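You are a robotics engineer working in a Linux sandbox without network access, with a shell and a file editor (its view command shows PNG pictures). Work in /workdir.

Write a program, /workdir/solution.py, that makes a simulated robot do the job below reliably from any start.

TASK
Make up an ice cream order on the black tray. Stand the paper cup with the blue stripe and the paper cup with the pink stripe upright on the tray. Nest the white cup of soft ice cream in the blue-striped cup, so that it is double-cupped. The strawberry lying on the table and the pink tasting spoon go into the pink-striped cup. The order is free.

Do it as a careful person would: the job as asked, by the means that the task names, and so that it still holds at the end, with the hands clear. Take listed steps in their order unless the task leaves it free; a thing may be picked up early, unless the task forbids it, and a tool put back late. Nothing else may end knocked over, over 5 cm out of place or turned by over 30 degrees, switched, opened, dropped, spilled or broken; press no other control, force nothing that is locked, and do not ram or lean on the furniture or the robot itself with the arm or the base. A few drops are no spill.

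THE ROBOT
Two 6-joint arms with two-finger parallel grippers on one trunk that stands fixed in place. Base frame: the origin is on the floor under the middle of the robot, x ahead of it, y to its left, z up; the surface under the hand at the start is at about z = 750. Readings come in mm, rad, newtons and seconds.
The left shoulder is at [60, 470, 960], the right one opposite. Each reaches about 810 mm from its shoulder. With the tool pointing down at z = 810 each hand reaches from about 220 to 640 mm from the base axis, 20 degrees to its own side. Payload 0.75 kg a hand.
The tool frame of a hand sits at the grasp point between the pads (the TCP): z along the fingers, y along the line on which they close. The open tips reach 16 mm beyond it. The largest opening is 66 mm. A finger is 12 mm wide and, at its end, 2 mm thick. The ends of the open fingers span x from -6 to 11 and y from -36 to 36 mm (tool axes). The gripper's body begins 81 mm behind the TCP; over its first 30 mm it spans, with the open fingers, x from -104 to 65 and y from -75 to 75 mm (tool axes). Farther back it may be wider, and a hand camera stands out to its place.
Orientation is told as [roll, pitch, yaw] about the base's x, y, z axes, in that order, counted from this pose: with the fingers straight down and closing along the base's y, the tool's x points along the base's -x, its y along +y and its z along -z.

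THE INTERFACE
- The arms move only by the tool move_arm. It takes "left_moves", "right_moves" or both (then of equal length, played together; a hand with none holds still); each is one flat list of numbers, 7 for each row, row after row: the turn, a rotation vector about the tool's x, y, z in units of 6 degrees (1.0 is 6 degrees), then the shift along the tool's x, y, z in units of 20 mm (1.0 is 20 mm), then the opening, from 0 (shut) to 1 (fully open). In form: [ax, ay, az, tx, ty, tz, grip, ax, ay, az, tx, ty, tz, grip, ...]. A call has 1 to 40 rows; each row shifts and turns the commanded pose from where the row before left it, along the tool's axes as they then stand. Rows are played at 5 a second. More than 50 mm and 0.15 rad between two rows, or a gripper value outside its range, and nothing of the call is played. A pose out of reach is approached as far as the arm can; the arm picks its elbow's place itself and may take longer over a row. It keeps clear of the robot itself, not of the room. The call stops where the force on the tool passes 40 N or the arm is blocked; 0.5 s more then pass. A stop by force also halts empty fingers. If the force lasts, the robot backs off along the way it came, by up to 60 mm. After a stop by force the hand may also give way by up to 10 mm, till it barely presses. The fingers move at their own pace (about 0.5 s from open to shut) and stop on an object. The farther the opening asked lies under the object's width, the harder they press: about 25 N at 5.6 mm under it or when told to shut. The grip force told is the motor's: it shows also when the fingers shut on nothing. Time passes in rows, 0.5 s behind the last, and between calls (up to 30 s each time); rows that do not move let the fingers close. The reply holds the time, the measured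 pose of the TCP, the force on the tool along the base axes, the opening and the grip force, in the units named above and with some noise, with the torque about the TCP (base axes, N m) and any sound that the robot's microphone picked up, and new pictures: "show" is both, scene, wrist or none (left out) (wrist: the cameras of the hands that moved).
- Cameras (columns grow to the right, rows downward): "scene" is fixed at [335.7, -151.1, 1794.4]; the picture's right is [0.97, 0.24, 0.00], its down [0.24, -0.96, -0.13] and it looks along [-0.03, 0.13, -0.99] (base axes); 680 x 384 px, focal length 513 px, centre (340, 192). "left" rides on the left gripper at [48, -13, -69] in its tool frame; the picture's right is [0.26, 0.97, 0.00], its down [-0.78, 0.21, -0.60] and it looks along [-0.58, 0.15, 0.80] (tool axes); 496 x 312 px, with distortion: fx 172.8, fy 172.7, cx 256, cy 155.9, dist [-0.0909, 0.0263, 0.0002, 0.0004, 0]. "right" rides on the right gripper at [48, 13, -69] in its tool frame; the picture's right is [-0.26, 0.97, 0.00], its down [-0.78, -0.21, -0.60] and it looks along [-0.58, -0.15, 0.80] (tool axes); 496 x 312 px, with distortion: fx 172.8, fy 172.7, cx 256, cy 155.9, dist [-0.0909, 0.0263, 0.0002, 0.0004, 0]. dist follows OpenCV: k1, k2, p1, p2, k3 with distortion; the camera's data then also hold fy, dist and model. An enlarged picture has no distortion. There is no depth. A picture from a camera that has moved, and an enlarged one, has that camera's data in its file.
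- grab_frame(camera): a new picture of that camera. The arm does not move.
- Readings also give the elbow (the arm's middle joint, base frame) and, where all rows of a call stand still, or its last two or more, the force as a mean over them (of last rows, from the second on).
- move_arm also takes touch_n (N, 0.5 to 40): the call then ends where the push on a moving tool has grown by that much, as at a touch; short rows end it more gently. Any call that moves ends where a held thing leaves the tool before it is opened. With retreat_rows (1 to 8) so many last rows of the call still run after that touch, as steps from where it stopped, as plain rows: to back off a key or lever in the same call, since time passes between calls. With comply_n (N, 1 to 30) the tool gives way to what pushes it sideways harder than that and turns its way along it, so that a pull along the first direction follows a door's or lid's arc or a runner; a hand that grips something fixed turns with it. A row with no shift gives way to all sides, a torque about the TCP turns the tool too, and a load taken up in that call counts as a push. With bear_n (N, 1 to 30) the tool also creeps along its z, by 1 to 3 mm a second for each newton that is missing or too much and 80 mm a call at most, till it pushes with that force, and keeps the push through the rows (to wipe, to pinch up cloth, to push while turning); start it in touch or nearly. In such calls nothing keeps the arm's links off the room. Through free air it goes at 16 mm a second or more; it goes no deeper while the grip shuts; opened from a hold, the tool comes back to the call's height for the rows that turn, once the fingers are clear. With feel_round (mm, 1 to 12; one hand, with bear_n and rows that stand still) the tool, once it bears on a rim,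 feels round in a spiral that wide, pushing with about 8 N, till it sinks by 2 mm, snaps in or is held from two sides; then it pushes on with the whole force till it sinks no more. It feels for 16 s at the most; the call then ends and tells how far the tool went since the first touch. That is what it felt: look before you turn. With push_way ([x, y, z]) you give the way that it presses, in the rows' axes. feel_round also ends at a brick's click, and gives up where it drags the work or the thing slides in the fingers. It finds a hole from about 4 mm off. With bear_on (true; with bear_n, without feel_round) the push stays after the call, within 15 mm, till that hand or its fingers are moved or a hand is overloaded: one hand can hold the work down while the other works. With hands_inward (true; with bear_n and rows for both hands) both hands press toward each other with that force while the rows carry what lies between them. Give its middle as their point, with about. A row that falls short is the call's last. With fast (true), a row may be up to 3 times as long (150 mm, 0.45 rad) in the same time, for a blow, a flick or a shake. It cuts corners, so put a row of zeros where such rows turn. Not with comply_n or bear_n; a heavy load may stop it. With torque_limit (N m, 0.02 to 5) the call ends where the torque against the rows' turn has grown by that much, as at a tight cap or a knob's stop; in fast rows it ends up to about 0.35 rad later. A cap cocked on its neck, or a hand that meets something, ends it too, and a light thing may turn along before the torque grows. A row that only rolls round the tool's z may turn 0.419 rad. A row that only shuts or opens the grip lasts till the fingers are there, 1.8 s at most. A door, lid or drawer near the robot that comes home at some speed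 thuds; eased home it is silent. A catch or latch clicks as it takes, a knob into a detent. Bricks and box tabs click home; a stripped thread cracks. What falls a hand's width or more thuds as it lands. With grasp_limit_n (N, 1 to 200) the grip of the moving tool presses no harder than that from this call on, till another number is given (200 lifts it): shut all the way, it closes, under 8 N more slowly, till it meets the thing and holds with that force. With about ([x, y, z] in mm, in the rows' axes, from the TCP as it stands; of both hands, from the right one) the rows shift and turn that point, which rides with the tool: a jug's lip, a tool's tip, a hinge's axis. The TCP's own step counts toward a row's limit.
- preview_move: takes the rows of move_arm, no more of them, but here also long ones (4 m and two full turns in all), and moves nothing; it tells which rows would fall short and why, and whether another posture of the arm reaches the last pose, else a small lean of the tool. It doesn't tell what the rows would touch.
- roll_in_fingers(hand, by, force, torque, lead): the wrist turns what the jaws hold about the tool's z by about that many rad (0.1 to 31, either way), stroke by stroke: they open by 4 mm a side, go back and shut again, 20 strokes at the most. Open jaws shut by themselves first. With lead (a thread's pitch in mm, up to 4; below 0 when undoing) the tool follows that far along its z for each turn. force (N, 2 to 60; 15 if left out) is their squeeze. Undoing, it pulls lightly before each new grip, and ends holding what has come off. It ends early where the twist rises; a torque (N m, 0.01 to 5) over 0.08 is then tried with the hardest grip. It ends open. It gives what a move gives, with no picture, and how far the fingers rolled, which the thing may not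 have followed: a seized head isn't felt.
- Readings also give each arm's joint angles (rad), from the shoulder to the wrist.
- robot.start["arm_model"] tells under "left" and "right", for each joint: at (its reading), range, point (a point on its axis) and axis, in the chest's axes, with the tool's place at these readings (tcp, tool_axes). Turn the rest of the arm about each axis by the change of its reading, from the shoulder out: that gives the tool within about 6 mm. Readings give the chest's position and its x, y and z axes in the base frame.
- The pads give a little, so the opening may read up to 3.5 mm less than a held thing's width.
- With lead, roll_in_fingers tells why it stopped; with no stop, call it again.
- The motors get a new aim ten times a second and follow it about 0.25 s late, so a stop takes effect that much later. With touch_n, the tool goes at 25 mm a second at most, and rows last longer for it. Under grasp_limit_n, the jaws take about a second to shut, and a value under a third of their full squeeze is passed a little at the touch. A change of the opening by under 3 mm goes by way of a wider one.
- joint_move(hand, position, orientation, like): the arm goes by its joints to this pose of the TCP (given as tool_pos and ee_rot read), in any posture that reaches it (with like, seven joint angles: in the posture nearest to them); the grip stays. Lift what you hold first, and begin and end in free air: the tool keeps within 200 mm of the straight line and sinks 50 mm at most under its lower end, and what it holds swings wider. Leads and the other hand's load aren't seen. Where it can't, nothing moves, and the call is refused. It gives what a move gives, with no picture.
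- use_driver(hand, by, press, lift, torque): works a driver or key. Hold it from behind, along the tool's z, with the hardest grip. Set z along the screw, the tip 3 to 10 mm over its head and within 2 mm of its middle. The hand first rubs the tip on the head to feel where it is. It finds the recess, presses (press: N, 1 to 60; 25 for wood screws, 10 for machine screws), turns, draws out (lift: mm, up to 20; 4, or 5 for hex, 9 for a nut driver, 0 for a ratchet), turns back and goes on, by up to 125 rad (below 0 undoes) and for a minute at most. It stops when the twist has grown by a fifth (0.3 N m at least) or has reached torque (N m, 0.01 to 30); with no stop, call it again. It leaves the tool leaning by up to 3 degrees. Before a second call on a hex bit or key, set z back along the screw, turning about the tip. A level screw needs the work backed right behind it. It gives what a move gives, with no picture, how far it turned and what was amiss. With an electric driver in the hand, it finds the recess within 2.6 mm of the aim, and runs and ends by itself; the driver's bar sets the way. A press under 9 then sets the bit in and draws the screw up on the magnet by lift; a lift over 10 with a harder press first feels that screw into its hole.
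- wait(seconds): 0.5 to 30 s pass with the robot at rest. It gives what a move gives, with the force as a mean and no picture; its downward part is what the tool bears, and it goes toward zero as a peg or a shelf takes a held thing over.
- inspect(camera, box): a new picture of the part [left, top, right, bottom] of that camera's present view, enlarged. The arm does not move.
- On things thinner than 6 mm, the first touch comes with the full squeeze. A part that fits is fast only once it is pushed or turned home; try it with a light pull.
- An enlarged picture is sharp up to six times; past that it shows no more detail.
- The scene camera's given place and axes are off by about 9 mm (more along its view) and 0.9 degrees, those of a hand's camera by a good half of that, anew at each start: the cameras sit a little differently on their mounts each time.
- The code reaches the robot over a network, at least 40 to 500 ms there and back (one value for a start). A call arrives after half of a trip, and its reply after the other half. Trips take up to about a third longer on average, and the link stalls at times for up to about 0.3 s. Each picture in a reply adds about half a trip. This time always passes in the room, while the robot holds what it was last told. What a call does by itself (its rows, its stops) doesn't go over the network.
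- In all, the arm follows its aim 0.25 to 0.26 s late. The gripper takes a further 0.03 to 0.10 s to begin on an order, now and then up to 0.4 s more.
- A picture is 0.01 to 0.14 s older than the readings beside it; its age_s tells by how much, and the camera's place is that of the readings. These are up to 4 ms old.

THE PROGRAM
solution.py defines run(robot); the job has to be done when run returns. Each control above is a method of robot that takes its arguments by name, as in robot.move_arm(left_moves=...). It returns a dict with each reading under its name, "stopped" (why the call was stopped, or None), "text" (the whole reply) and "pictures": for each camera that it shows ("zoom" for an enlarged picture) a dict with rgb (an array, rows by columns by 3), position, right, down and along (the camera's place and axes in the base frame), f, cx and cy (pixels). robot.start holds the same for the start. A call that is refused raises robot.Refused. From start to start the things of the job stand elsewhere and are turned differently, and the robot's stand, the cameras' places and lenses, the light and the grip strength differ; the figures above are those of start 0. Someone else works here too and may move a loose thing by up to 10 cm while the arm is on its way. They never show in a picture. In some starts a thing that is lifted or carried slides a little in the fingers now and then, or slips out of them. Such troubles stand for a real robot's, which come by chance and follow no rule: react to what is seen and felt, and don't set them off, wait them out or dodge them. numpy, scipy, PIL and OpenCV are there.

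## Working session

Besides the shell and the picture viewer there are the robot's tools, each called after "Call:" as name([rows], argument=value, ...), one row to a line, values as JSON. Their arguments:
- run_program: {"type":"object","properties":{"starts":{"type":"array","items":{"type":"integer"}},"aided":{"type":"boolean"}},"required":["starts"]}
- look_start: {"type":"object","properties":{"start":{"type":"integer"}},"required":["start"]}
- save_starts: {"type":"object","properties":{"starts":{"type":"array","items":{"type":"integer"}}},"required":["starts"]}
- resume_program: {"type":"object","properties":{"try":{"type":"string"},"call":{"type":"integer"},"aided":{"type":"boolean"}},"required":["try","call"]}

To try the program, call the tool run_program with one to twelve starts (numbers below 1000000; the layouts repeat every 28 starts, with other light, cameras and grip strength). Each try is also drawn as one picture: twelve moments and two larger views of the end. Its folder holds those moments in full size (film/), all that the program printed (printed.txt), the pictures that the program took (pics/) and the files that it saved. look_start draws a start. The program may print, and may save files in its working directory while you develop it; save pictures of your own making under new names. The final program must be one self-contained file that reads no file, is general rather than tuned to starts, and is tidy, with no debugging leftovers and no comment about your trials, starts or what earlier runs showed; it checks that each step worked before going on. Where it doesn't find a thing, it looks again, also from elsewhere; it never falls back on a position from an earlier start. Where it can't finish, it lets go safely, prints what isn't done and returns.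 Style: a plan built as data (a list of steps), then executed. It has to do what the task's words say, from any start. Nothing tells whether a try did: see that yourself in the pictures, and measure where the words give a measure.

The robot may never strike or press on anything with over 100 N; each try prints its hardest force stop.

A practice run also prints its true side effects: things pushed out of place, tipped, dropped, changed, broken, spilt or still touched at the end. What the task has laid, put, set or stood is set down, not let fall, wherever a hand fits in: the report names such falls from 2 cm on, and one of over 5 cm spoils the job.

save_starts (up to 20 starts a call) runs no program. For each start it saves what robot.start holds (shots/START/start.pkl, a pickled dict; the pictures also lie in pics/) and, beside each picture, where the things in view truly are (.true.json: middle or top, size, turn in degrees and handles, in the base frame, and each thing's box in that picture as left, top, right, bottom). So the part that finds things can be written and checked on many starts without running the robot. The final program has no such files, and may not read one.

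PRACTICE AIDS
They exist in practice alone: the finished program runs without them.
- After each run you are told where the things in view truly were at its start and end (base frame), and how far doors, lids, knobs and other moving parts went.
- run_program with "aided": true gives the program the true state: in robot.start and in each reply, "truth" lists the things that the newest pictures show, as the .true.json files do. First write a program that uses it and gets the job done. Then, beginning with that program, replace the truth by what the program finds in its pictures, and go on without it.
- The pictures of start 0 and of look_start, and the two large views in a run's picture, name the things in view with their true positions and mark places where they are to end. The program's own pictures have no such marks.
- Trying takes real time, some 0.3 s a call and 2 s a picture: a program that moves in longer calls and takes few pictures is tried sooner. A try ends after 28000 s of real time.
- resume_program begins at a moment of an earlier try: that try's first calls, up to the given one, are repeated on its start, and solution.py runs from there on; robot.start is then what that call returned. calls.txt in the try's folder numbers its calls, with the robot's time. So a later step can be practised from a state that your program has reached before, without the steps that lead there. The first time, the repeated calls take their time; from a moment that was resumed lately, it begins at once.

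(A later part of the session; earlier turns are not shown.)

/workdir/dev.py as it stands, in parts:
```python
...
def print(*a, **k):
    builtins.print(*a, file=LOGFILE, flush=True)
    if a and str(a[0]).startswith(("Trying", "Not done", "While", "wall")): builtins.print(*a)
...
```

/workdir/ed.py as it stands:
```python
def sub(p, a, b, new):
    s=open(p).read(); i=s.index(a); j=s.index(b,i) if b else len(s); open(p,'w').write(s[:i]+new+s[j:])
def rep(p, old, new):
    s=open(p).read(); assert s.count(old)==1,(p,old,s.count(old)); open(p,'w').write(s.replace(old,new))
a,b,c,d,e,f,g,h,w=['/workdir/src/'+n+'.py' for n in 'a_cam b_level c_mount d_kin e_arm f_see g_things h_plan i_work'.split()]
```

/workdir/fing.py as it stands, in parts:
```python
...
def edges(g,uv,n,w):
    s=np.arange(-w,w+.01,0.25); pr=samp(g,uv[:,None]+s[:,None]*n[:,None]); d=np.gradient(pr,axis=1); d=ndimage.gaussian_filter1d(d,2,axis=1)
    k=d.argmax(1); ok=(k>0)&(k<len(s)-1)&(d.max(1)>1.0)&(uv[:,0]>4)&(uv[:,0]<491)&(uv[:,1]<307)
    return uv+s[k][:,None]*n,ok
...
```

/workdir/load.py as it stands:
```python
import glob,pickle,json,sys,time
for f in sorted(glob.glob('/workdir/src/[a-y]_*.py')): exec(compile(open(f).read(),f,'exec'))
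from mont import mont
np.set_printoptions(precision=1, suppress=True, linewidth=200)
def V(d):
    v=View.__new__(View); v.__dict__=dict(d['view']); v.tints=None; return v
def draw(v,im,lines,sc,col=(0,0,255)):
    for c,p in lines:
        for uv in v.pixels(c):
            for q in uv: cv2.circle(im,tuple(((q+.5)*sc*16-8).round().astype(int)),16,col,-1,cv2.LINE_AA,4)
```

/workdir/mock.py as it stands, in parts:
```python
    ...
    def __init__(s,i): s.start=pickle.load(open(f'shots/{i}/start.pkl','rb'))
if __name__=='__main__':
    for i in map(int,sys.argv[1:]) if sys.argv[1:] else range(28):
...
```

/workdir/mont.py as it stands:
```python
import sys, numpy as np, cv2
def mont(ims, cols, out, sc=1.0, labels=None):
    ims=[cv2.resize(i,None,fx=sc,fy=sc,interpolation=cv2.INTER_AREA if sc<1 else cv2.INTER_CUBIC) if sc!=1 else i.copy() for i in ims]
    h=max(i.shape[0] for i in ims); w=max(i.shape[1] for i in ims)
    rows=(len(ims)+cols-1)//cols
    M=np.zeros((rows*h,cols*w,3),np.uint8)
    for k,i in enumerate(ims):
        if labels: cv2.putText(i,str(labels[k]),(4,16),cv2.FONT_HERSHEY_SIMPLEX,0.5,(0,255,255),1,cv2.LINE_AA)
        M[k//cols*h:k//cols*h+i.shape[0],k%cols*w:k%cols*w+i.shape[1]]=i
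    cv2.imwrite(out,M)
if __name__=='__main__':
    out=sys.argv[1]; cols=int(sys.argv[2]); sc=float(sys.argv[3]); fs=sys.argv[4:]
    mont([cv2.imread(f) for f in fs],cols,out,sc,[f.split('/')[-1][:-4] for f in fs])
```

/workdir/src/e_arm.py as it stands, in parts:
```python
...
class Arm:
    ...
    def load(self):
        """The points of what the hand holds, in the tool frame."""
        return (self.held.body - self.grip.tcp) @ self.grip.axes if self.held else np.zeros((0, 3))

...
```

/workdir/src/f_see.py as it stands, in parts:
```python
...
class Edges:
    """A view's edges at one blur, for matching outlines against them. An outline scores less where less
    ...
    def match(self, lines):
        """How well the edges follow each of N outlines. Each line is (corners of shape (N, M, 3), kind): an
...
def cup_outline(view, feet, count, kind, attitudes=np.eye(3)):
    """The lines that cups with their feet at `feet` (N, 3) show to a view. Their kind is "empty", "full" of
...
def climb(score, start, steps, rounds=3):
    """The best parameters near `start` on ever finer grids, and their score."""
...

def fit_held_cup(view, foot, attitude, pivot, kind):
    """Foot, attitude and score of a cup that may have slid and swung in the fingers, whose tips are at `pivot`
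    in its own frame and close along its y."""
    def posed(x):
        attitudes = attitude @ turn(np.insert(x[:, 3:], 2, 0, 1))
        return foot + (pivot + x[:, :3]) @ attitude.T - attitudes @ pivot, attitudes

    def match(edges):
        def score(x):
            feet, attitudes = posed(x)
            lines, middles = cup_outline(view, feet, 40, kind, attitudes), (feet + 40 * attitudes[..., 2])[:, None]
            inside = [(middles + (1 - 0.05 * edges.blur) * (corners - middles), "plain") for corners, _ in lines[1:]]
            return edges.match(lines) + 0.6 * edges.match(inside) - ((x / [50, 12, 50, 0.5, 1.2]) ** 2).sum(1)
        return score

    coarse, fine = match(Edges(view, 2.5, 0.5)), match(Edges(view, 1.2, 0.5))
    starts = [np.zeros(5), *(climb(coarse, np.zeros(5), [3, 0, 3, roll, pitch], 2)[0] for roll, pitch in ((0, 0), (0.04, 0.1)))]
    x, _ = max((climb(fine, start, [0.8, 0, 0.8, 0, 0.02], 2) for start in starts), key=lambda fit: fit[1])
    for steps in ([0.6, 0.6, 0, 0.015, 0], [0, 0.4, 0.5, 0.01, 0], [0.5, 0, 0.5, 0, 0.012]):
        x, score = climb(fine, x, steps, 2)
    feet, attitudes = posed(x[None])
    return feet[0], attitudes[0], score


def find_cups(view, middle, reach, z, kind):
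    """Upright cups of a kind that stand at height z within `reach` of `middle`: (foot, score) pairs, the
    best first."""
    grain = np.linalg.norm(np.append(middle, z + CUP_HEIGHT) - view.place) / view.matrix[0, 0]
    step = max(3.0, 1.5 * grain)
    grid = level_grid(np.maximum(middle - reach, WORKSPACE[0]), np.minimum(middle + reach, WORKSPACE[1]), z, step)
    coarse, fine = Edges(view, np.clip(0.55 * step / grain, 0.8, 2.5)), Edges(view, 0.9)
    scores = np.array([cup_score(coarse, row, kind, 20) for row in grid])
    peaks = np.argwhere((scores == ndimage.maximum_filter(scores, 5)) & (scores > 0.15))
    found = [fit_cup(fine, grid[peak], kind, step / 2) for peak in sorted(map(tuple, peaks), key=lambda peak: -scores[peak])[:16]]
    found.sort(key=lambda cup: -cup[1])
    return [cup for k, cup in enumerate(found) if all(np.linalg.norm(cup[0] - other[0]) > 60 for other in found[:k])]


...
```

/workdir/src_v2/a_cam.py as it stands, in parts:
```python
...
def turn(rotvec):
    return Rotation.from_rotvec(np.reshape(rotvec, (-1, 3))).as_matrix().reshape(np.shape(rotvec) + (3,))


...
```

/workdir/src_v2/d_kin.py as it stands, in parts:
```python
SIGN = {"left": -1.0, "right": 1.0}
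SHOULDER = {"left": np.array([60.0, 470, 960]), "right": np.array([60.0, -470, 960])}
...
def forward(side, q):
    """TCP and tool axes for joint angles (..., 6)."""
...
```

```bash
cd /workdir && cat > cal3.py <<'E'
from load import *
C=pickle.load(open('cal.pkl','rb'))
def torques(side,q):
    # gravity torque of the hand about joints 4,5,6-ish, from the fall of its middle
    out=[]
    for j in range(6):
        d=np.zeros(6); d[j]=1e-4
        def z(q):
            t,a=forward(side,q); return (t+a@[-15,0,-110])[...,2]
        out.append(-(z(q+d)-z(q))/1e-4/90)
    return np.stack(out,-1)
def feats(side,q,mode):
    t=torques(side,q)
    if mode=='none': return 0*t
    if mode=='lin': return t*[0,.2,.2,1,1,1]
    if mode=='sign': return np.tanh(t/0.08)*[0,0,0,1,1,1]
def fit(side,S,mode,x0=None,w=None,pri=0.02):
    q=np.array([e['q'] for e in S]); mount=S[-1]['mount']
    axes=np.array([e['axes'] for e in S])@mount[1].T; tcps=np.array([e['place'] for e in S])-axes@mount[0]
    F=feats(side,q,mode); w=np.ones(len(S)) if w is None else w
    def res(x):
        tcp,model=forward(side,q+x[:6]+F*x[8:])
        return np.column_stack([(tcp-tcps)[:,::2]+x[6:8],Rotation.from_matrix(model@np.swapaxes(axes,1,2)).as_rotvec()/0.004])
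    def mis(x): return np.concatenate([1.5*(res(x)*w[:,None]).ravel(),x/[0.008,0.01,0.01,0.05,0.05,0.05,5,2,*[pri]*6]])
    x=least_squares(mis,np.zeros(14) if x0 is None else x0,loss='soft_l1',f_scale=1.5,x_scale='jac').x
    return x,res(x)
if __name__=='__main__':
  for run,S0 in C.items():
    for side in SIGN:
        S=[e for e in S0 if e['side']==side and e['ok'] and not (e['good']<100 and e['rms']>0.6)][2:]
        if len(S)<8: continue
        line=f"{run[5:8]} {run[-3:]} {side[0]} {len(S):2d}"
        for mode in ('none','lin','sign'):
            x,r=fit(side,S,mode); line+=f" | {mode} x{r[:,0].std():.1f} z{r[:,1].std():.1f} zmax{np.abs(r[:,1]).max():.1f} r{np.degrees(0.004*np.linalg.norm(r[:,2:],axis=1)).mean():.2f}"+(f" {np.degrees(x[11:])}" if mode!='none' else '')
        print(line)
E
python3 cal3.py
```

```text
020 142 l 37 | none x0.8 z1.1 zmax2.6 r0.25 | lin x0.8 z1.0 zmax2.2 r0.21 [0.6 0.  0.4] | sign x0.8 z1.1 zmax2.4 r0.22 [ 0.2 -0.  -0.1]
020 142 r 24 | none x0.4 z0.6 zmax1.3 r0.21 | lin x0.3 z0.6 zmax1.3 r0.18 [0.3 0.1 0.1] | sign x0.3 z0.6 zmax1.3 r0.19 [0.2 0.  0.4]
020 143 l 35 | none x0.4 z0.4 zmax1.1 r0.15 | lin x0.4 z0.4 zmax1.4 r0.13 [0.2 0.2 0.2] | sign x0.4 z0.4 zmax1.0 r0.12 [0.1 0.1 0.4]
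020 143 r 17 | none x0.9 z0.4 zmax0.9 r0.18 | lin x0.7 z0.4 zmax0.8 r0.17 [0.2 0.2 0.1] | sign x0.6 z0.3 zmax0.6 r0.17 [0.1 0.1 0.6]
020 144 l 19 | none x0.7 z0.7 zmax1.9 r0.35 | lin x0.4 z0.8 zmax2.2 r0.30 [-0.   0.4 -0.6] | sign x0.5 z0.9 zmax2.2 r0.30 [ 0.1  0.2 -0.3]
020 144 r 16 | none x0.5 z0.4 zmax0.8 r0.31 | lin x0.6 z0.4 zmax1.2 r0.16 [ 0.6  0.3 -0. ] | sign x0.6 z0.4 zmax1.1 r0.16 [0.3 0.1 0. ]
020 146 l 18 | none x0.3 z0.5 zmax1.2 r0.17 | lin x0.4 z0.5 zmax1.0 r0.16 [-0.3 -0.1 -0.1] | sign x0.3 z0.5 zmax1.2 r0.15 [-0.1 -0.1 -0.2]
020 146 r  8 | none x0.2 z0.3 zmax0.6 r0.16 | lin x0.2 z0.2 zmax0.5 r0.12 [ 0.4 -0.1 -0. ] | sign x0.2 z0.3 zmax0.7 r0.11 [ 0.3 -0.1 -0.2]
020 147 l 27 | none x0.5 z0.5 zmax1.3 r0.14 | lin x0.5 z0.5 zmax1.2 r0.13 [ 0.1  0.2 -0.2] | sign x0.5 z0.5 zmax1.2 r0.14 [ 0.   0.1 -0. ]
020 147 r 26 | none x0.7 z0.7 zmax1.3 r0.29 | lin x0.7 z0.7 zmax1.4 r0.28 [-0.1  0.  -0. ] | sign x0.7 z0.7 zmax1.3 r0.29 [-0.  0. -0.]
020 148 l 19 | none x0.4 z0.7 zmax1.1 r0.23 | lin x0.4 z0.6 zmax1.4 r0.20 [-0.1  0.3 -0.3] | sign x0.4 z0.7 zmax1.2 r0.22 [ 0.   0.1 -0.3]
020 148 r 16 | none x0.3 z0.3 zmax0.6 r0.23 | lin x0.4 z0.3 zmax0.5 r0.19 [0.3 0.1 0.1] | sign x0.4 z0.3 zmax0.4 r0.18 [0.1 0.  0.3]
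020 149 l 40 | none x0.5 z1.7 zmax10.6 r0.22 | lin x0.5 z1.7 zmax10.6 r0.22 [ 0.1  0.2 -0.3] | sign x0.5 z1.7 zmax10.6 r0.21 [ 0.1  0.1 -0.2]
020 149 r 19 | none x0.8 z1.9 zmax6.0 r0.22 | lin x0.6 z1.9 zmax6.0 r0.20 [-0.1  0.2 -0. ] | sign x0.5 z1.9 zmax5.9 r0.21 [-0.   0.1  0.1]
020 150 l 37 | none x0.4 z0.6 zmax2.0 r0.22 | lin x0.4 z0.6 zmax2.0 r0.21 [-0.   0.3 -0.3] | sign x0.4 z0.6 zmax2.0 r0.22 [ 0.   0.  -0.3]
020 150 r 22 | none x0.6 z0.6 zmax1.8 r0.17 | lin x0.3 z0.5 zmax1.8 r0.15 [0.2 0.3 0. ] | sign x0.3 z0.5 zmax1.9 r0.15 [0.1 0.2 0.3]
020 151 l 21 | none x0.5 z0.8 zmax1.8 r0.20 | lin x0.4 z0.7 zmax1.8 r0.18 [ 0.4 -0.1  0.1] | sign x0.5 z0.8 zmax1.8 r0.20 [ 0.1 -0.  -0.1]
020 151 r 11 | none x0.8 z0.8 zmax1.4 r0.23 | lin x0.7 z0.8 zmax1.8 r0.21 [-0.4  0.  -0. ] | sign x0.8 z0.8 zmax1.5 r0.20 [-0.3  0.   0.1]
020 152 l 33 | none x0.5 z0.7 zmax2.9 r0.13 | lin x0.5 z0.8 zmax2.9 r0.13 [ 0.  -0.1  0.1] | sign x0.5 z0.8 zmax2.9 r0.13 [ 0.  -0.   0.1]
020 152 r 31 | none x0.8 z2.3 zmax4.6 r0.37 | lin x0.8 z1.9 zmax4.4 r0.30 [ 0.7 -0.2 -0.1] | sign x0.7 z2.2 zmax4.6 r0.30 [ 0.3 -0.1 -0.3]
020 153 l 22 | none x0.7 z0.7 zmax2.3 r0.26 | lin x0.5 z0.7 zmax2.4 r0.25 [ 0.2  0.  -0. ] | sign x0.5 z0.8 zmax2.5 r0.25 [0.1 0.1 0. ]
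020 153 r 17 | none x0.5 z0.5 zmax0.9 r0.16 | lin x0.4 z0.4 zmax1.0 r0.13 [-0.3  0.  -0. ] | sign x0.5 z0.5 zmax1.0 r0.15 [-0.1  0.1 -0.2]
020 154 l 23 | none x0.6 z0.4 zmax1.0 r0.21 | lin x0.5 z0.4 zmax1.2 r0.21 [ 0.1 -0.   0.1] | sign x0.5 z0.4 zmax0.8 r0.21 [0.1 0.  0.1]
020 154 r 11 | none x0.4 z0.3 zmax0.5 r0.17 | lin x0.4 z0.2 zmax0.5 r0.16 [-0.1  0.1 -0.1] | sign x0.3 z0.2 zmax0.5 r0.16 [ 0.   0.1 -0.9]
023 rt1 l 13 | none x0.8 z0.4 zmax1.3 r0.16 | lin x0.6 z0.4 zmax1.3 r0.15 [ 0.  -0.3 -0.3] | sign x0.6 z0.4 zmax1.3 r0.13 [ 0.  -0.1 -0.2]
023 rt1 r 13 | none x0.6 z0.8 zmax2.4 r0.22 | lin x0.6 z0.9 zmax2.5 r0.20 [ 0.2 -0.2  0.2] | sign x0.6 z0.8 zmax2.4 r0.20 [ 0.1 -0.1  0.3]
023 143 l 16 | none x0.3 z0.4 zmax1.1 r0.14 | lin x0.3 z0.3 zmax0.8 r0.12 [0.3 0.2 0.2] | sign x0.3 z0.4 zmax1.1 r0.11 [0.1 0.1 0.2]
023 143 r 10 | none x0.5 z0.4 zmax0.8 r0.17 | lin x0.4 z0.3 zmax0.7 r0.11 [-0.   0.3 -0. ] | sign x0.4 z0.3 zmax0.7 r0.10 [-0.   0.1 -0. ]
023 152 l 11 | none x0.5 z0.5 zmax0.9 r0.08 | lin x0.4 z0.5 zmax0.9 r0.08 [ 0.1  0.2 -0. ] | sign x0.5 z0.5 zmax0.9 r0.08 [ 0.  0. -0.]
023 152 r 18 | none x1.0 z2.2 zmax5.1 r0.33 | lin x1.1 z1.8 zmax4.1 r0.27 [ 0.6  0.2 -0.2] | sign x0.9 z2.1 zmax4.6 r0.30 [ 0.2 -0.  -0.2]
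023 t17 l 15 | none x0.3 z0.4 zmax1.0 r0.14 | lin x0.3 z0.3 zmax0.6 r0.13 [ 0.2  0.3 -0.1] | sign x0.3 z0.4 zmax0.8 r0.12 [ 0.   0.1 -0.1]
023 t17 r 13 | none x0.4 z0.5 zmax1.0 r0.16 | lin x0.4 z0.5 zmax1.3 r0.14 [ 0.2 -0.1  0.2] | sign x0.4 z0.5 zmax1.0 r0.15 [0.1 0.  0.2]
```

```bash
cd /workdir && cat > cal4.py <<'E'
from cal3 import *
def fit2(side,S,pri,show=False):
    q=np.array([e['q'] for e in S]); mount=S[-1]['mount']
    cams=np.array([e['axes'] for e in S]); places=np.array([e['place'] for e in S])
    def res(x):
        tcp,model=forward(side,q+x[:6])
        pl=tcp+model@(mount[0]+x[8:11]); ax=model@turn(x[11:14])@mount[1]
        return np.column_stack([(pl-places)[:,::2]+x[6:8],Rotation.from_matrix(ax@np.swapaxes(cams,1,2)).as_rotvec()/0.004])
    def mis(x): return np.concatenate([1.5*res(x).ravel(),x/pri])
    x=least_squares(mis,np.zeros(14),loss='soft_l1',f_scale=1.5,x_scale='jac').x
    return x,res(x)
base=[0.008,0.01,0.01,0.05,0.05,0.05,5,2]
for run,S0 in C.items():
    for side in SIGN:
        S=[e for e in S0 if e['side']==side and e['ok'] and not (e['good']<100 and e['rms']>0.6)][2:]
        if len(S)<8 or not any(k in run for k in sys.argv[1:]): continue
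        print(run,side,len(S),'mount',S[-1]['mount'][0])
        for name,pri in (('none',base+[1e-3]*3+[1e-5]*3),('wide',[.05]*6+[10,10]+[1e-3]*3+[1e-5]*3),('mount',base+[5]*3+[.03]*3)):
            x,r=fit2(side,S,np.array(pri)); print(f"   {name} x{r[:,0].std():.1f} z{r[:,1].std():.1f} zmax{np.abs(r[:,1]).max():.1f} r{np.degrees(0.004*np.linalg.norm(r[:,2:],axis=1)).mean():.2f}",np.degrees(x[:6]),x[6:11],np.degrees(x[11:]))
            if name=='none' and np.abs(r[:,1]).max()>4:
                for e,rr in zip(S,r): print('        ',e['name'],e['good'],e['q'],rr,e['held'] or '')
E
python3 cal4.py 023_start152 020_start149 | cut -c1-150 | awk 'NR<=45 || /none|wide|mount/'
```

```text
runs/020_start149 left 40 mount [ 41.2 -13.1 -63.1]
   none x0.5 z1.8 zmax11.0 r0.22 [ 1.4  0.  -0.  -4.6  0.2 -1.7] [ 6.9  0.1  0.   0.  -0. ] [-0.  0. -0.]
         6 c16 left 228 [ 0.1  0.6  1.7  1.   1.1 -1.9] [-0.5  0.4 -1.2  0.3  0.2] 
         7 c18 left 122 [ 0.1  0.8  1.6  1.2  1.1 -2.2] [-0.7  0.7 -0.4 -0.   0.4] 
         11 c38 left 130 [ 0.3  0.7  1.5  1.   1.4 -2.1] [-1.   0.5 -1.7 -0.1  0.4] 
         12 c44 left 139 [1.1 0.5 1.7 0.1 1.  0. ] [-0.   0.  -0.7 -0.9 -0.2] 
         13 c46 left 140 [ 1.   0.6  1.6  0.1  1.  -0. ] [ 0.1  0.5  0.1 -0.4  0.7] 
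         16 c58 left 226 [0.9 0.5 1.3 0.1 1.3 2.5] [-0.3 -0.3  0.9 -0.4 -0.5] spoon
         17 c60 left 201 [0.6 0.7 1.3 1.2 1.3 1.2] [-0.6 -0.2  1.1 -1.2 -0.6] spoon
         18 c62 left 227 [0.9 0.5 1.3 0.1 1.3 2.5] [-0.3 -0.3  0.8 -0.7  0.1] spoon
         19 c64 left 204 [0.6 0.7 1.3 1.2 1.3 1.2] [-0.7 -0.4  0.5 -1.1 -0.2] spoon
         21 c72 left 374 [0.5 0.5 1.5 0.6 0.9 1.9] [-0.1 -0.1  0.7  0.2 -0.3] 
         22 c76 left 330 [0.4 0.7 1.3 0.2 0.7 1.4] [0.6 0.1 0.7 0.5 0.2] 
         23 c78 left 248 [0.4 0.8 1.3 0.1 0.7 1.6] [ 0.4 -0.1  0.6  0.   0. ] 
         26 c86 left 311 [0.7 0.4 1.5 0.3 1.2 1.9] [-0.1 -0.2  0.7 -0.4 -0.3] strawberry
         27 c88 left 295 [0.7 0.6 1.2 0.3 1.2 2. ] [ 0.4 -0.2  1.  -0.6 -0.2] strawberry
         30 c126 left 237 [ 0.7 -0.3  2.2  0.1  1.2  0.1] [-0.7 11.  -4.8  4.1 -4.6] 
         35 c138 left 359 [ 0.4  0.3  1.4  0.1  1.4 -0. ] [ 0.7  0.6 -0.1 -0.3  0.4] 
         36 c140 left 315 [ 0.2  0.3  1.4  0.1  1.4 -0.2] [ 1.   0.4 -0.5  0.2  0. ] 
         37 c142 left 314 [ 0.1  0.4  1.3  0.1  1.4 -0.8] [-0.1 -0.1 -0.9 -0.   0.3] 
         39 c148 left 177 [0.9 0.2 1.6 0.1 1.3 1.3] [ 0.7  1.3  0.6 -0.4 -0.2] 
         40 c150 left 283 [0.1 0.3 1.7 0.1 1.1 0.4] [ 0.1 -0.5 -0.1 -0.3  0.1] 
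         41 c152 left 292 [0.2 0.  1.9 0.1 1.2 0.5] [-0.1 -0.4 -0.3 -0.2  0.2] 
         42 c154 left 260 [ 0.  -0.   2.   0.1  1.1  0.4] [ 0.7  0.4 -0.1  0.6  0.1] 
         44 c160 left 227 [ 0.2 -0.2  2.1  0.1  1.2  0.5] [-0.4 -0.4 -0.5 -0.3  0.1] 
         45 c162 left 276 [0.1 0.3 1.7 0.1 1.1 0.3] [-0.  -0.6 -0.1 -0.2  0.2] 
         46 c164 left 318 [0.2 0.  1.9 0.1 1.2 0.4] [-0.  -0.3 -0.1  0.   0.1] 
         47 c166 left 291 [ 0.2 -0.   1.9  0.1  1.3  0.5] [0.5 0.1 0.4 0.3 0.3] 
         48 c168 left 188 [-0.2 -0.   2.1  0.1  1.   0. ] [ 0.1 -0.7 -0.9  0.4  0.1] 
         66 c223 left 245 [ 0.7 -0.3  2.2  0.1  1.2  0.1] [-0.6  0.2 -0.4 -0.6 -0.8] 
         69 c231 left 356 [0.5 0.4 1.4 0.1 1.4 0. ] [ 0.8  0.5 -0.3 -0.  -0. ] 
         70 c233 left 317 [ 0.2  0.3  1.4  0.1  1.4 -0.2] [ 0.9  0.4 -0.8  0.   0.2] 
         71 c235 left 320 [ 0.1  0.4  1.4  0.1  1.4 -0.9] [ 0.  -0.1 -1.1 -0.1  0.5] 
         73 c241 left 192 [0.9 0.2 1.6 0.1 1.3 1.3] [ 0.3  0.5  0.5 -1.  -0.2] 
         74 c243 left 282 [0.1 0.3 1.7 0.1 1.1 0.4] [-0.2 -0.4 -0.5 -0.1 -0. ] 
         75 c245 left 292 [0.2 0.  1.9 0.1 1.2 0.5] [ 0.  -0.2 -0.1 -0.  -0. ] 
         76 c247 left 263 [ 0.  -0.   2.   0.1  1.1  0.4] [-0.2 -0.3 -0.4  0.1 -0.1] 
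         78 c253 left 223 [ 0.2 -0.2  2.1  0.1  1.2  0.5] [-0.1  0.1  0.3 -0.   0.4] 
         79 c255 left 266 [0.1 0.3 1.7 0.1 1.1 0.3] [ 0.  -0.4 -0.4 -0.2  0.1] 
         80 c257 left 307 [0.2 0.  1.9 0.1 1.2 0.4] [-0.2 -0.3 -0.1 -0.5 -0. ] 
         81 c259 left 292 [ 0.2 -0.   1.9  0.1  1.3  0.5] [-0.1 -0.2  0.1 -0.1  0.3] 
         82 c261 left 194 [-0.2 -0.   2.1  0.1  1.   0. ] [ 0.1 -0.8 -0.9  0.4  0.2] 
   wide x0.5 z1.8 zmax11.0 r0.22 [ 1.4  0.  -0.  -4.6  0.2 -1.7] [ 7.   0.1  0.   0.  -0. ] [-0.  0. -0.]
   mount x0.4 z1.8 zmax11.0 r0.18 [ 1.5  0.  -0.  -4.7  0.1 -1.2] [ 7.5 -0.8  0.8  0.3 -0.9] [-0.   0.1  0.4]
runs/020_start149 right 19 mount [ 50.3  11.9 -71.5]
   none x0.7 z2.1 zmax6.5 r0.22 [ 0.2  0.   0.1 -1.6  1.   1.8] [ 9.4 -0.5  0.  -0.   0. ] [0. 0. 0.]
   wide x0.7 z2.1 zmax6.5 r0.22 [ 0.3  0.   0.1 -1.6  1.   1.8] [ 9.5 -0.5  0.  -0.   0. ] [0. 0. 0.]
   mount x0.3 z2.0 zmax6.4 r0.20 [ 0.4 -0.   0.1 -1.5  1.   1.4] [10.3  0.2  0.6  0.4  1.2] [0.2 0.1 0.5]
runs/023_start152 left 11 mount [ 46.3 -14.9 -62.5]
   none x0.4 z0.5 zmax0.9 r0.08 [-0.4 -0.1 -0.1  1.7 -0.4 -0.2] [-5.6 -0.2  0.  -0.   0. ] [0. 0. 0.]
   wide x0.4 z0.5 zmax0.8 r0.08 [-0.4 -0.1 -0.2  1.7 -0.3 -0.2] [-6.  -0.4  0.  -0.   0. ] [0. 0. 0.]
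   mount x0.2 z0.2 zmax0.4 r0.08 [-0.2 -0.1 -0.   1.7 -0.5  0. ] [-3.8 -0.8  1.5 -0.4 -1. ] [ 0.  0. -0.]
runs/023_start152 right 18 mount [ 53.9  15.6 -78.5]
   none x1.0 z1.9 zmax4.7 r0.32 [-0.6 -0.6  0.1  4.2  0.1  0.2] [-0.8  0.3  0.  -0.  -0. ] [-0.  0.  0.]
   wide x1.0 z2.0 zmax4.7 r0.32 [-0.6 -0.7  0.1  4.2  0.1  0.2] [-0.7  0.2  0.  -0.  -0. ] [-0.  0.  0.]
   mount x0.9 z1.8 zmax3.5 r0.27 [-0.8 -0.6  0.   4.1  0.1  0.1] [-2.1 -2.9 -0.2  0.1 -3.5] [-0.2  0.1  0. ]
```

```bash
cd /workdir && python3 cal4.py 023_start152 020_start152 | cut -c1-150 | sed -n '/right/,$p' | grep -v "left" | head -75; cat > t2.py <<'E'
import pickle,glob
L=pickle.load(open(glob.glob('runs/023_start152/log.pkl')[0],'rb'))
r=L[150][2]; print({k:v for k,v in r.items() if k not in('text','truth')})
E
python3 t2.py
```

```text
runs/020_start152 right 31 mount [ 53.9  15.6 -78.4]
   none x0.9 z2.2 zmax4.7 r0.36 [-0.8 -0.3 -0.3  4.   0.3  0.2] [-3.   0.6 -0.   0.  -0. ] [-0.  0. -0.]
         6 c17 right 251 [ 1.1  0.7  1.4 -0.1  1.1  0.6] [ 0.7 -1.6 -2.1 -0.3 -0.1] 
         9 c30 right 234 [ 1.2  0.7  1.2 -0.3  0.8  0.4] [-0.7 -1.6 -1.9 -0.2 -0. ] spoon
         10 c32 right 93 [ 1.1  0.8  1.2  1.5  0.5 -1.8] [-0.4 -2.2 -0.9 -0.5 -0.3] spoon
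         11 c34 right 181 [ 1.3  0.6  1.2  0.2  0.8 -0.4] [-1.1 -2.6 -1.7  0.2  0.8] spoon
         12 c36 right 82 [ 1.1  0.8  1.2  1.5  0.4 -1.8] [-0.3 -3.2 -0.7 -0.3 -0. ] spoon
         20 c60 right 513 [ 0.7 -0.2  2.1 -0.1  1.2  0.1] [-0.5 -0.3 -0.7 -0.9 -0. ] 
         41 c126 right 505 [ 0.7 -0.2  2.1 -0.1  1.2  0.1] [-0.2 -0.3 -1.1 -0.5 -0. ] 
         50 c164 right 158 [ 0.6  0.5  1.8  0.6  1.4 -2.3] [-0.3 -1.8  1.5  2.9 -2. ] 
         51 c168 right 117 [ 0.6  0.6  1.9  0.7  1.2 -2.5] [ 0.8  0.4 -1.4  2.3 -0.6] 
         56 c197 right 529 [ 0.7 -0.2  2.1 -0.1  1.2  0.1] [-0.4 -0.3 -0.6 -0.6 -0.3] 
         57 c199 right 394 [ 1.   0.1  1.9 -0.1  1.1  0.3] [-0.7 -2.2 -1.9 -1.2 -0.1] 
         58 c201 right 478 [ 0.9  0.5  1.3 -0.   1.4  0.2] [-0.8 -0.6 -1.3 -0.7  0.7] 
         59 c202 right 480 [ 0.9  0.5  1.3 -0.   1.4  0.2] [-0.6 -0.5 -1.  -0.6  0.5] 
         60 c204 right 159 [ 0.6  0.5  1.7  0.6  1.4 -2.3] [-0.5 -0.   0.6  1.3 -1.1] 
         61 c206 right 117 [ 0.6  0.6  1.8  0.7  1.2 -2.5] [ 0.8  0.7 -1.6  1.9 -0.5] 
         66 c230 right 155 [ 0.4  0.6  1.4  0.8  1.  -1.7] [ 0.6  3.4 -0.1 -0.1 -0.8] 
         67 c232 right 365 [ 0.1  0.3  1.9  0.4  1.3 -2.2] [ 0.5  2.4  1.9 -1.  -1.1] 
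         68 c234 right 114 [-0.   0.7  1.7  0.7  1.4 -2.5] [ 2.7  4.7  0.9 -0.8 -0.9] 
         72 c246 right 175 [ 0.5  0.7  1.3  1.1  0.8 -1.6] [ 1.3  2.4  0.5 -0.3  0. ] white cup
         73 c248 right 87 [ 0.5  0.1  2.   1.2  0.7 -1.8] [ 0.2  2.2  0.3 -0.1 -0.8] white cup
         74 c252 right 166 [ 0.5  0.8  1.2  1.   1.  -1.7] [ 0.6  2.8  0.5  0.2 -0.3] white cup
         76 c262 right 165 [ 0.2  0.6  1.3  1.   1.2 -1.8] [ 1.4  3.5  1.9 -0.6 -0.2] 
         77 c264 right 175 [ 0.2  0.6  1.3  1.   1.2 -1.8] [ 1.2  4.   1.5 -0.5 -0.2] 
         78 c266 right 157 [ 0.1  0.6  1.4  0.9  1.3 -1.8] [ 1.3  3.9  2.  -0.7 -0.2] 
         81 c274 right 532 [ 0.7 -0.2  2.1 -0.1  1.2  0.1] [-0.4 -0.4 -0.7 -0.4 -0.2] 
         82 c276 right 443 [ 1.   0.1  1.9 -0.1  1.1  0.3] [-0.8 -2.1 -1.8 -1.2 -0.3] 
         83 c278 right 530 [ 0.9  0.5  1.3 -0.   1.4  0.2] [-0.6 -0.4 -0.9 -0.6  0.3] 
         84 c279 right 527 [ 0.9  0.5  1.3 -0.   1.4  0.2] [-0.7 -0.4 -1.  -0.7  0.3] 
         88 c289 right 581 [ 0.5  0.4  1.3 -0.1  1.4 -0. ] [ 0.6  1.9  0.1 -0.6  0.4] 
         94 c303 right 460 [ 1.   0.3  1.5 -0.1  1.4  1.3] [-1.  -1.6 -2.2 -0.5  0.6] 
         100 c317 right 554 [ 0.3 -0.2  2.1 -0.1  1.2  0.5] [ 0.3  0.4  0.  -1.2  0.1] 
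   wide x0.9 z2.2 zmax4.7 r0.36 [-0.8 -0.3 -0.3  4.   0.3  0.1] [-3.   0.6 -0.   0.  -0. ] [-0.  0. -0.]
   mount x0.7 z2.1 zmax4.0 r0.26 [-1.  -0.2 -0.4  3.9  0.2  0.1] [-4.9 -0.8 -0.5  0.4 -1.7] [-0.3  0.1 -0. ]
   none x0.4 z0.5 zmax0.9 r0.08 [-0.4 -0.1 -0.1  1.7 -0.4 -0.2] [-5.6 -0.2  0.  -0.   0. ] [0. 0. 0.]
   wide x0.4 z0.5 zmax0.8 r0.08 [-0.4 -0.1 -0.2  1.7 -0.3 -0.2] [-6.  -0.4  0.  -0.   0. ] [0. 0. 0.]
   mount x0.2 z0.2 zmax0.4 r0.08 [-0.2 -0.1 -0.   1.7 -0.5  0. ] [-3.8 -0.8  1.5 -0.4 -1. ] [ 0.  0. -0.]
runs/023_start152 right 18 mount [ 53.9  15.6 -78.5]
   none x1.0 z1.9 zmax4.7 r0.32 [-0.6 -0.6  0.1  4.2  0.1  0.2] [-0.8  0.3  0.  -0.  -0. ] [-0.  0.  0.]
         6 c17 right 258 [ 1.1  0.7  1.4 -0.1  1.1  0.6] [ 0.8 -0.3 -0.9  0.1  0. ] 
         9 c30 right 233 [ 1.1  0.7  1.2 -0.2  0.8  0.3] [-1.3 -0.5 -1.   0.1  0.4] spoon
         11 c33 right 99 [ 1.1  0.8  1.2  1.5  0.4 -1.8] [-0.5 -1.1 -0.9  0.3 -0.6] spoon
         12 c35 right 176 [ 1.3  0.6  1.2  0.2  0.8 -0.4] [-1.5 -1.3 -1.5  0.6  0.9] spoon
         14 c38 right 93 [ 1.1  0.8  1.2  1.5  0.4 -1.8] [ 0.  -1.3 -0.7  0.3 -0.3] spoon
         20 c54 right 510 [ 0.7 -0.2  2.1 -0.1  1.2  0.1] [-0.5 -0.4  0.2 -0.4  0.1] 
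         36 c112 right 181 [ 0.9  0.3  1.9  0.3  0.9 -0.9] [-0.9 -0.9 -1.2 -1.6 -0.5] 
         37 c114 right 180 [ 0.9  0.2  2.   0.3  0.8 -0.9] [-0.9 -0.7 -0.6 -1.6 -1.2] 
         42 c130 right 365 [ 0.6  0.5  1.4 -0.1  1.   0.5] [ 0.7  1.9  0.1 -0.8  0.4] 
         43 c134 right 346 [ 0.8  0.3  1.8 -0.5  1.3  2.2] [ 0.3  0.6 -1.2  0.3 -0.1] 
         44 c136 right 154 [ 1.   0.7  1.7 -0.8  1.5  2.5] [ 1.2  1.1 -1.8 -0.7 -0.4] 
         47 c146 right 84 [ 0.2  0.   2.1  1.   1.1 -2. ] [ 1.4  1.8  2.6 -0.6 -0.3] white cup
         49 c151 right 108 [ 0.5  0.7  1.4  1.1  0.9 -1.8] [ 0.8  4.1  1.  -0.2 -0.6] white cup
         53 c158 right 110 [ 0.5  0.7  1.4  1.1  0.9 -1.8] [ 0.4  4.7  0.3 -0.1 -1.8] white cup
         54 c165 right 139 [ 0.2  0.6  1.5  1.   1.2 -1.9] [ 2.6  4.2  2.3 -0.8  0.4] 
         57 c172 right 553 [ 0.7 -0.2  2.1 -0.1  1.2  0.1] [-0.3 -0.4 -0.  -0.6  0.5] 
         58 c174 right 435 [ 1.1  0.2  1.8 -0.1  1.2  0.4] [-0.5 -1.7 -0.9 -0.5  0.2] 
         59 c176 right 480 [ 0.8  0.3  1.8 -0.1  1.1  0.2] [-0.4 -0.1 -0.3 -0.9 -0. ] 
   wide x1.0 z2.0 zmax4.7 r0.32 [-0.6 -0.7  0.1  4.2  0.1  0.2] [-0.7  0.2  0.  -0.  -0. ] [-0.  0.  0.]
   mount x0.9 z1.8 zmax3.5 r0.27 [-0.8 -0.6  0.   4.1  0.1  0.1] [-2.1 -2.9 -0.2  0.1 -3.5] [-0.2  0.1  0. ]
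{'stopped': None, 'clock': 346.6, 'left_tool_pos': [306.4, 512.7, 1051.1], 'left_ee_rot': [0.017, 0.023, -0.298], 'left_contact_force': [0.6, 0.0, 0.6], 'left_ft_torque': [0.06, -0.02, -0.02], 'left_opening': 24.0, 'left_gripper_force': 0.0, 'left_joint angles': [-0.15, -0.351, 0.0, 1.96, -0.026, 1.546, -0.449], 'left_elbow': [13.0, 464.4, 1261.4], 'right_tool_pos': [503.4, -87.2, 881.2], 'right_ee_rot': [-0.033, -0.911, 1.649], 'right_contact_force': [-0.8, -0.8, -1.6], 'right_ft_torque': [-0.09, -0.12, -0.17], 'right_opening': 61.8, 'right_gripper_force': 11.1, 'right_joint angles': [0.464, 0.709, 0.0, 1.37, 1.087, 0.946, -1.796], 'right_elbow': [275.1, -361.5, 1148.0], "right joints allow a turn about the tool's z of": [4.712, -1.222], 'chest position': [-0.0, -0.1, 959.9], 'chest axes': [[1.0, 0.0, 0.0], [0.0, 1.0, 0.0], [0.0, 0.0, 1.0]]}
```

```bash
cd /workdir && cat > cal5.py <<'E'
from cal3 import *
def fit2(side,S,pri):
    q=np.array([e['q'] for e in S]); mount=S[-1]['mount']
    cams=np.array([e['axes'] for e in S]); places=np.array([e['place'] for e in S]); F=feats(side,q,'lin')
    def res(x):
        tcp,model=forward(side,q+x[:6]+F*np.append([0,0,0],x[13:16])); R=turn([x[8],x[9],0]); tcp=SHOULDER[side]+(tcp-SHOULDER[side])@R.T; model=R@model
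        pl=tcp+model@(mount[0]+x[10:13]); ax=model@mount[1]
        return np.column_stack([(pl-places)[:,::2]+x[6:8],Rotation.from_matrix(ax@np.swapaxes(cams,1,2)).as_rotvec()/0.004])
    def mis(x): return np.concatenate([1.5*res(x).ravel(),x/pri])
    x=least_squares(mis,np.zeros(16),loss='soft_l1',f_scale=1.5,x_scale='jac').x
    return x,res(x)
base=[0.008,0.01,0.01,0.05,0.05,0.05,5,2]
for run,S0 in C.items():
    for side in SIGN:
        S=[e for e in S0 if e['side']==side and e['ok'] and not (e['good']<100 and e['rms']>0.6)][2:]
        if len(S)<8: continue
        line=f"{run[5:8]} {run[-3:]} {side[0]} {len(S):2d}"
        for name,pri in (('none',base+[1e-5]*2+[1e-3]*3+[1e-5]*3),('tilt',base+[.01]*2+[1e-3]*3+[1e-5]*3),('all',base+[.01]*2+[2]*3+[.01]*3)):
            x,r=fit2(side,S,np.array(pri)); line+=f" | {name} x{r[:,0].std():.1f} z{r[:,1].std():.1f} r{np.degrees(0.004*np.linalg.norm(r[:,2:],axis=1)).mean():.2f}"+(f" {np.degrees(x[8:10]).round(2).tolist()} dz {x[7]:.1f}" if name=='tilt' else '')
        print(line,np.degrees(x[:6]))
E
python3 cal5.py
```

```text
020 142 l 37 | none x0.8 z1.1 r0.25 | tilt x0.5 z0.4 r0.13 [-0.08, 0.75] dz 0.2 | all x0.3 z0.4 r0.11 [-0.5 -0.5 -0.2  1.8  1.7 -1. ]
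020 142 r 24 | none x0.5 z0.6 r0.21 | tilt x0.5 z0.3 r0.20 [0.11, 0.24] dz -0.0 | all x0.5 z0.3 r0.18 [-1.   0.  -0.5  2.9  1.4 -1. ]
020 143 l 35 | none x0.4 z0.4 r0.15 | tilt x0.4 z0.3 r0.15 [0.14, 0.03] dz 0.4 | all x0.3 z0.3 r0.12 [ 0.5  0.1 -0.1 -1.9  0.3  5.6]
020 143 r 17 | none x0.9 z0.5 r0.19 | tilt x0.8 z0.6 r0.17 [-0.1, -0.03] dz 0.6 | all x0.5 z0.5 r0.16 [ 0.2  0.2  0.  -1.2 -0.1 -4.3]
020 144 l 19 | none x0.6 z0.8 r0.35 | tilt x0.5 z0.5 r0.35 [-0.01, -0.47] dz 2.5 | all x0.4 z0.5 r0.28 [ 0.1  0.9 -0.2 -0.  -0.1 -3. ]
020 144 r 16 | none x0.5 z0.5 r0.30 | tilt x0.6 z0.5 r0.20 [-0.63, 0.67] dz 1.6 | all x0.5 z0.5 r0.16 [ 0.5 -0.2 -0.1 -2.3 -0.1  0.7]
020 146 l 18 | none x0.4 z0.6 r0.17 | tilt x0.3 z0.4 r0.13 [-0.42, -0.29] dz 1.7 | all x0.3 z0.3 r0.13 [-1.2  0.4  0.1  3.8 -1.3 -0.7]
020 146 r  8 | none x0.3 z0.3 r0.16 | tilt x0.3 z0.3 r0.15 [-0.1, 0.23] dz 1.4 | all x0.2 z0.3 r0.12 [ 0.6 -0.   0.1 -1.7 -0.4  0.7]
020 147 l 27 | none x0.5 z0.5 r0.14 | tilt x0.5 z0.5 r0.13 [0.07, 0.19] dz 0.4 | all x0.3 z0.4 r0.13 [ 0.4 -0.2 -0.1 -1.2  0.2 -2.9]
020 147 r 26 | none x0.7 z0.7 r0.28 | tilt x0.6 z0.5 r0.26 [-0.24, -0.08] dz -2.4 | all x0.5 z0.5 r0.24 [ 1.  -0.2 -0.4 -3.4 -0.1 -3.3]
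020 148 l 19 | none x0.4 z0.6 r0.23 | tilt x0.5 z0.3 r0.19 [0.13, -0.25] dz 1.3 | all x0.4 z0.3 r0.19 [ 1.9  0.4 -0.3 -5.5 -1.8 -0.9]
020 148 r 16 | none x0.3 z0.4 r0.23 | tilt x0.3 z0.3 r0.20 [-0.18, 0.44] dz 1.4 | all x0.3 z0.3 r0.17 [-0.7 -0.2 -0.1  2.2  2.3  3.8]
020 149 l 40 | none x0.5 z1.8 r0.22 | tilt x0.4 z1.7 r0.19 [0.2, 0.24] dz -0.0 | all x0.4 z1.7 r0.18 [ 1.5 -0.3  0.  -4.5  0.2 -1.6]
020 149 r 19 | none x0.7 z2.1 r0.22 | tilt x0.4 z1.8 r0.19 [-0.2, -0.33] dz -0.5 | all x0.4 z1.8 r0.18 [ 0.4  0.3  0.1 -1.3  1.   1.8]
020 150 l 37 | none x0.3 z0.6 r0.22 | tilt x0.3 z0.3 r0.16 [-0.37, -0.32] dz 0.4 | all x0.3 z0.3 r0.14 [-1.3  0.4 -0.   4.4  1.7 -3.4]
020 150 r 22 | none x0.6 z0.7 r0.17 | tilt x0.6 z0.6 r0.15 [-0.24, 0.34] dz 2.0 | all x0.4 z0.5 r0.14 [ 0.2 -0.2 -0.1 -0.9  0.3 -0.5]
020 151 l 21 | none x0.6 z0.7 r0.20 | tilt x0.4 z0.3 r0.12 [-0.03, 0.53] dz -0.0 | all x0.4 z0.3 r0.13 [ 0.3 -0.4 -0.2 -1.5  1.5 -5.7]
020 151 r 11 | none x0.9 z0.9 r0.23 | tilt x1.0 z0.8 r0.22 [0.0, 0.19] dz 0.2 | all x0.3 z0.6 r0.17 [ 0.2 -0.2 -0.1 -2.3  3.1 -0.4]
020 152 l 33 | none x0.5 z0.8 r0.13 | tilt x0.5 z0.6 r0.11 [-0.11, 0.2] dz 0.4 | all x0.4 z0.6 r0.11 [-0.6  0.  -0.3  1.5 -0.4 -0.3]
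020 152 r 31 | none x0.9 z2.2 r0.36 | tilt x0.4 z0.8 r0.21 [0.13, 0.89] dz 1.1 | all x0.3 z0.8 r0.16 [-1.  -0.4 -0.5  3.5  0.2  0.1]
020 153 l 22 | none x0.6 z0.8 r0.26 | tilt x0.5 z0.6 r0.22 [0.35, -0.03] dz 1.0 | all x0.4 z0.6 r0.21 [ 1.   0.1  0.1 -4.  -0.7  3.3]
020 153 r 17 | none x0.5 z0.5 r0.16 | tilt x0.5 z0.4 r0.16 [-0.05, 0.18] dz 2.2 | all x0.4 z0.3 r0.15 [-0.5 -0.1  0.2  0.3 -2.  -0.2]
020 154 l 23 | none x0.6 z0.5 r0.21 | tilt x0.6 z0.6 r0.19 [-0.18, -0.24] dz 1.1 | all x0.6 z0.5 r0.18 [ 0.4  0.4 -0.  -1.5 -0.  -2.1]
020 154 r 11 | none x0.4 z0.3 r0.16 | tilt x0.3 z0.4 r0.16 [-0.04, -0.06] dz 0.9 | all x0.3 z0.3 r0.16 [-0.1  0.2 -0.  -0.2  1.1  2.3]
023 rt1 l 13 | none x0.7 z0.4 r0.16 | tilt x0.5 z0.3 r0.12 [-0.35, 0.1] dz 2.0 | all x0.4 z0.3 r0.12 [-0.7 -0.1  0.3  1.9  1.8 -1.1]
023 rt1 r 13 | none x0.7 z0.9 r0.22 | tilt x0.5 z0.6 r0.20 [-0.36, -0.24] dz 0.0 | all x0.4 z0.5 r0.18 [ 0.7  0.2  0.2 -2.6  1.1  0.2]
023 143 l 16 | none x0.3 z0.4 r0.14 | tilt x0.3 z0.4 r0.14 [0.24, 0.01] dz 1.0 | all x0.2 z0.3 r0.11 [ 0.6  0.2  0.1 -1.9  0.1  5.7]
023 143 r 10 | none x0.5 z0.5 r0.16 | tilt x0.4 z0.5 r0.13 [-0.14, 0.04] dz 1.2 | all x0.3 z0.3 r0.11 [ 0.2  0.   0.  -1.2 -0.2 -4.2]
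023 152 l 11 | none x0.4 z0.5 r0.08 | tilt x0.3 z0.2 r0.06 [-0.11, 0.23] dz -0.3 | all x0.1 z0.2 r0.06 [-0.3 -0.2 -0.1  1.5 -0.4 -0. ]
023 152 r 18 | none x1.0 z1.9 r0.32 | tilt x0.6 z0.5 r0.18 [0.18, 0.84] dz 1.0 | all x0.5 z0.5 r0.15 [-1.  -0.5 -0.4  3.5  0.2  0.2]
023 t17 l 15 | none x0.4 z0.4 r0.14 | tilt x0.4 z0.4 r0.13 [0.13, 0.19] dz 0.8 | all x0.2 z0.2 r0.13 [ 0.5 -0.  -0.1 -1.7  1.5  1.3]
023 t17 r 13 | none x0.5 z0.6 r0.16 | tilt x0.5 z0.4 r0.15 [-0.16, -0.09] dz 2.1 | all x0.4 z0.4 r0.14 [ 0.1  0.3  0.  -1.2 -0.4  0.5]
```

```bash
cd /workdir && python3 - <<'E'
from ed import *
sub(f,'def fit_held_cup','def find_cups','''def fit_held_cup(view, foot, attitude, pivot, kind):
    """Foot, attitude and score of a cup that may have slid and swung in the fingers, whose tips are at `pivot`
    in its own frame and close along its y. An empty one is seen from above, which doesn't show a swing."""
    full = kind == "full"

    def posed(x):
        attitudes = attitude @ turn(np.insert(x[:, 3:], 2, 0, 1))
        return foot + (pivot + x[:, :3]) @ attitude.T - attitudes @ pivot, attitudes

    def improve(edges, start, steps):
        def score(x):
            feet, attitudes = posed(x)
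            lines, middles = cup_outline(view, feet, 40, kind, attitudes), (feet + 40 * attitudes[..., 2])[:, None]
            inside = [(middles + (1 - 0.05 * edges.blur) * (corners - middles), "plain") for corners, _ in lines[1:]]
            return edges.match(lines) + 0.6 * full * edges.match(inside) - ((x / [50, 12, 50, 0.5, 1.2]) ** 2).sum(1)
        return climb(score, start, np.multiply(steps, [1, 1, 1, full, full]), 2)

    coarse, fine = Edges(view, 2.5, 0.5), Edges(view, 1.2, 0.5)
    starts = [np.zeros(5), *(improve(coarse, np.zeros(5), [3, 0, 3, *swing])[0] for swing in ((0, 0), (0.04, 0.1)))]
    x, _ = max((improve(fine, start, [0.8, 0, 0.8, 0, 0.02]) for start in starts), key=lambda fit: fit[1])
    for steps in ([0.6, 0.6, 0, 0.015, 0], [0, 0.4, 0.5, 0.01, 0], [0.5, 0, 0.5, 0, 0.012]):
        x, score = improve(fine, x, steps)
    feet, attitudes = posed(x[None])
    return feet[0], attitudes[0], score


''')
E
python3 hf.py 023 pink | cut -c1-190; cp t.png t_pink.png;  python3 hf.py 023 blue | cut -c1-190
```

```text
rt1 41 c136 l 0.58 foot d [-0.7 -0.1  2. ] rot [0. 0.] tips [ -6.6 -32.9  56.2] tilt 0 7 err0 [-4.1  0.8 -2.9] err [-4.6  0.2 -0.9]
rt1 43 c140 l 0.85 foot d [-0.5 -0.3  1. ] rot [0. 0.] tips [ -6.  -31.9  60.5] tilt 0 5 err0 [-8.1 -3.4 -5.1] err [-7.5 -3.4 -4.1]
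rt1 44 c142 l 0.91 foot d [-0.3 -0.   0.2] rot [0. 0.] tips [ -5.1 -32.4  62.7] tilt 0 4 err0 [-6.9 -6.5 -6.3] err [-6.7 -6.6 -6.1]
rt1 46 c147 l 0.91 foot d [-0.2 -0.   0.1] rot [0. 0.] tips [ -5.2 -32.4  62.8] tilt 1 5 err0 [-6.5 -5.6 -7.8] err [-6.3 -5.8 -7.7]
rt1 48 c152 l 0.88 foot d [-0.3  0.   0.3] rot [0. 0.] tips [ -5.1 -32.4  62.6] tilt 0 4 err0 [-7.1 -5.9 -7. ] err [-6.8 -6.  -6.7]
143 26 c81 le 0.72 foot d [ 0.9 -1.1 -1.1] rot [0. 0.] tips [  2.2 -31.1  54.3] tilt 0 2 err0 [-4.3  6.6 -0.2] err [-3.   6.8 -1.4]
143 28 c84 le 0.91 foot d [ 0.5 -0.  -0.5] rot [0. 0.] tips [  3.2 -31.4  55.5] tilt 0 6 err0 [-0.6 10.2 -0.3] err [-0.7  9.7 -0.8]
152 31 c92 le 0.45 foot d [-0.7 -1.4  2.4] rot [0. 0.] tips [ -4.9 -31.1  52.8] tilt 0 4 err0 [ -3.6 -10.   -3.4] err [-5.1 -9.5 -1. ]
152 33 c96 le 0.87 foot d [-0.2  0.2 -0.5] rot [0. 0.] tips [ -4.6 -32.3  60.9] tilt 0 5 err0 [ -7.7 -12.1  -3.9] err [ -7.6 -12.3  -4.4]
t17 26 c84 le 0.82 foot d [-0.5 -2.1 -0.3] rot [0. 0.] tips [  6.1 -30.4  55.5] tilt 0 2 err0 [-1.4 -4.2 -1.8] err [ 0.5 -5.4 -2.1]
t17 28 c87 le 0.95 foot d [ 0.2  0.4 -0.9] rot [0. 0.] tips [  5.7 -31.5  60.4] tilt 0 12 err0 [ 1.8 -1.8 -2.1] err [ 2.2 -1.5 -3. ]
rt1 7 c22 rig 0.68 foot d [ 0.3 -1.  -1.4] rot [0. 0.] tips [ -7.6 -32.   59.6] tilt 1 2 err0 [-4.8  5.7 -1.3] err [-4.5  4.7 -2.7]
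rt1 9 c25 rig 0.94 foot d [-0.1  0.  -0.2] rot [0. 0.] tips [ -6.7 -31.2  61.2] tilt 0 10 err0 [-4.2  1.6 -3.5] err [-4.1  1.7 -3.7]
143 33 c106 r 0.74 foot d [ 0.4 -1.8 -0.5] rot [0. 0.] tips [ -0.4 -30.2  52.7] tilt 0 2 err0 [-3.4 12.2  0.6] err [-1.7 11.4  0.1]
143 35 c109 r 0.63 foot d [-0.5  0.  -0. ] rot [0. 0.] tips [ -2.9 -31.5  55.3] tilt 0 9 err0 [ 2.7 14.5  0.7] err [ 2.2 14.5  0.6]
143 36 c111 r 0.81 foot d [-0.1  0.8 -2. ] rot [0. 0.] tips [ -2.6 -33.3  61.2] tilt 0 9 err0 [ 2.2 14.9 -3.4] err [ 2.  15.7 -5.5]
152 38 c119 r 0.64 foot d [ 3.2 -0.8  3.1] rot [0. 0.] tips [ -0.1 -31.4  50.1] tilt 0 2 err0 [ -6.4 -15.1  -3. ] err [ -5.7 -11.9   0.1]
152 40 c122 r 0.83 foot d [-0.2 -0.2  0.2] rot [0. 0.] tips [ -0.2 -31.   52.3] tilt 0 2 err0 [-2.5 -8.4  1.8] err [-2.7 -8.7  2. ]
t17 33 c111 r 0.57 foot d [ 1.4  0.7 -1.6] rot [0. 0.] tips [  5.9 -33.7  59.8] tilt 0 4 err0 [-1.7 -1.3 -0.6] err [-2.2  0.2 -2.2]
t17 35 c114 r 0.92 foot d [-0.   0.   0.2] rot [0. 0.] tips [  4.9 -31.4  64.6] tilt 0 5 err0 [ 1.7 -1.4 -4.6] err [ 1.7 -1.4 -4.4]
```

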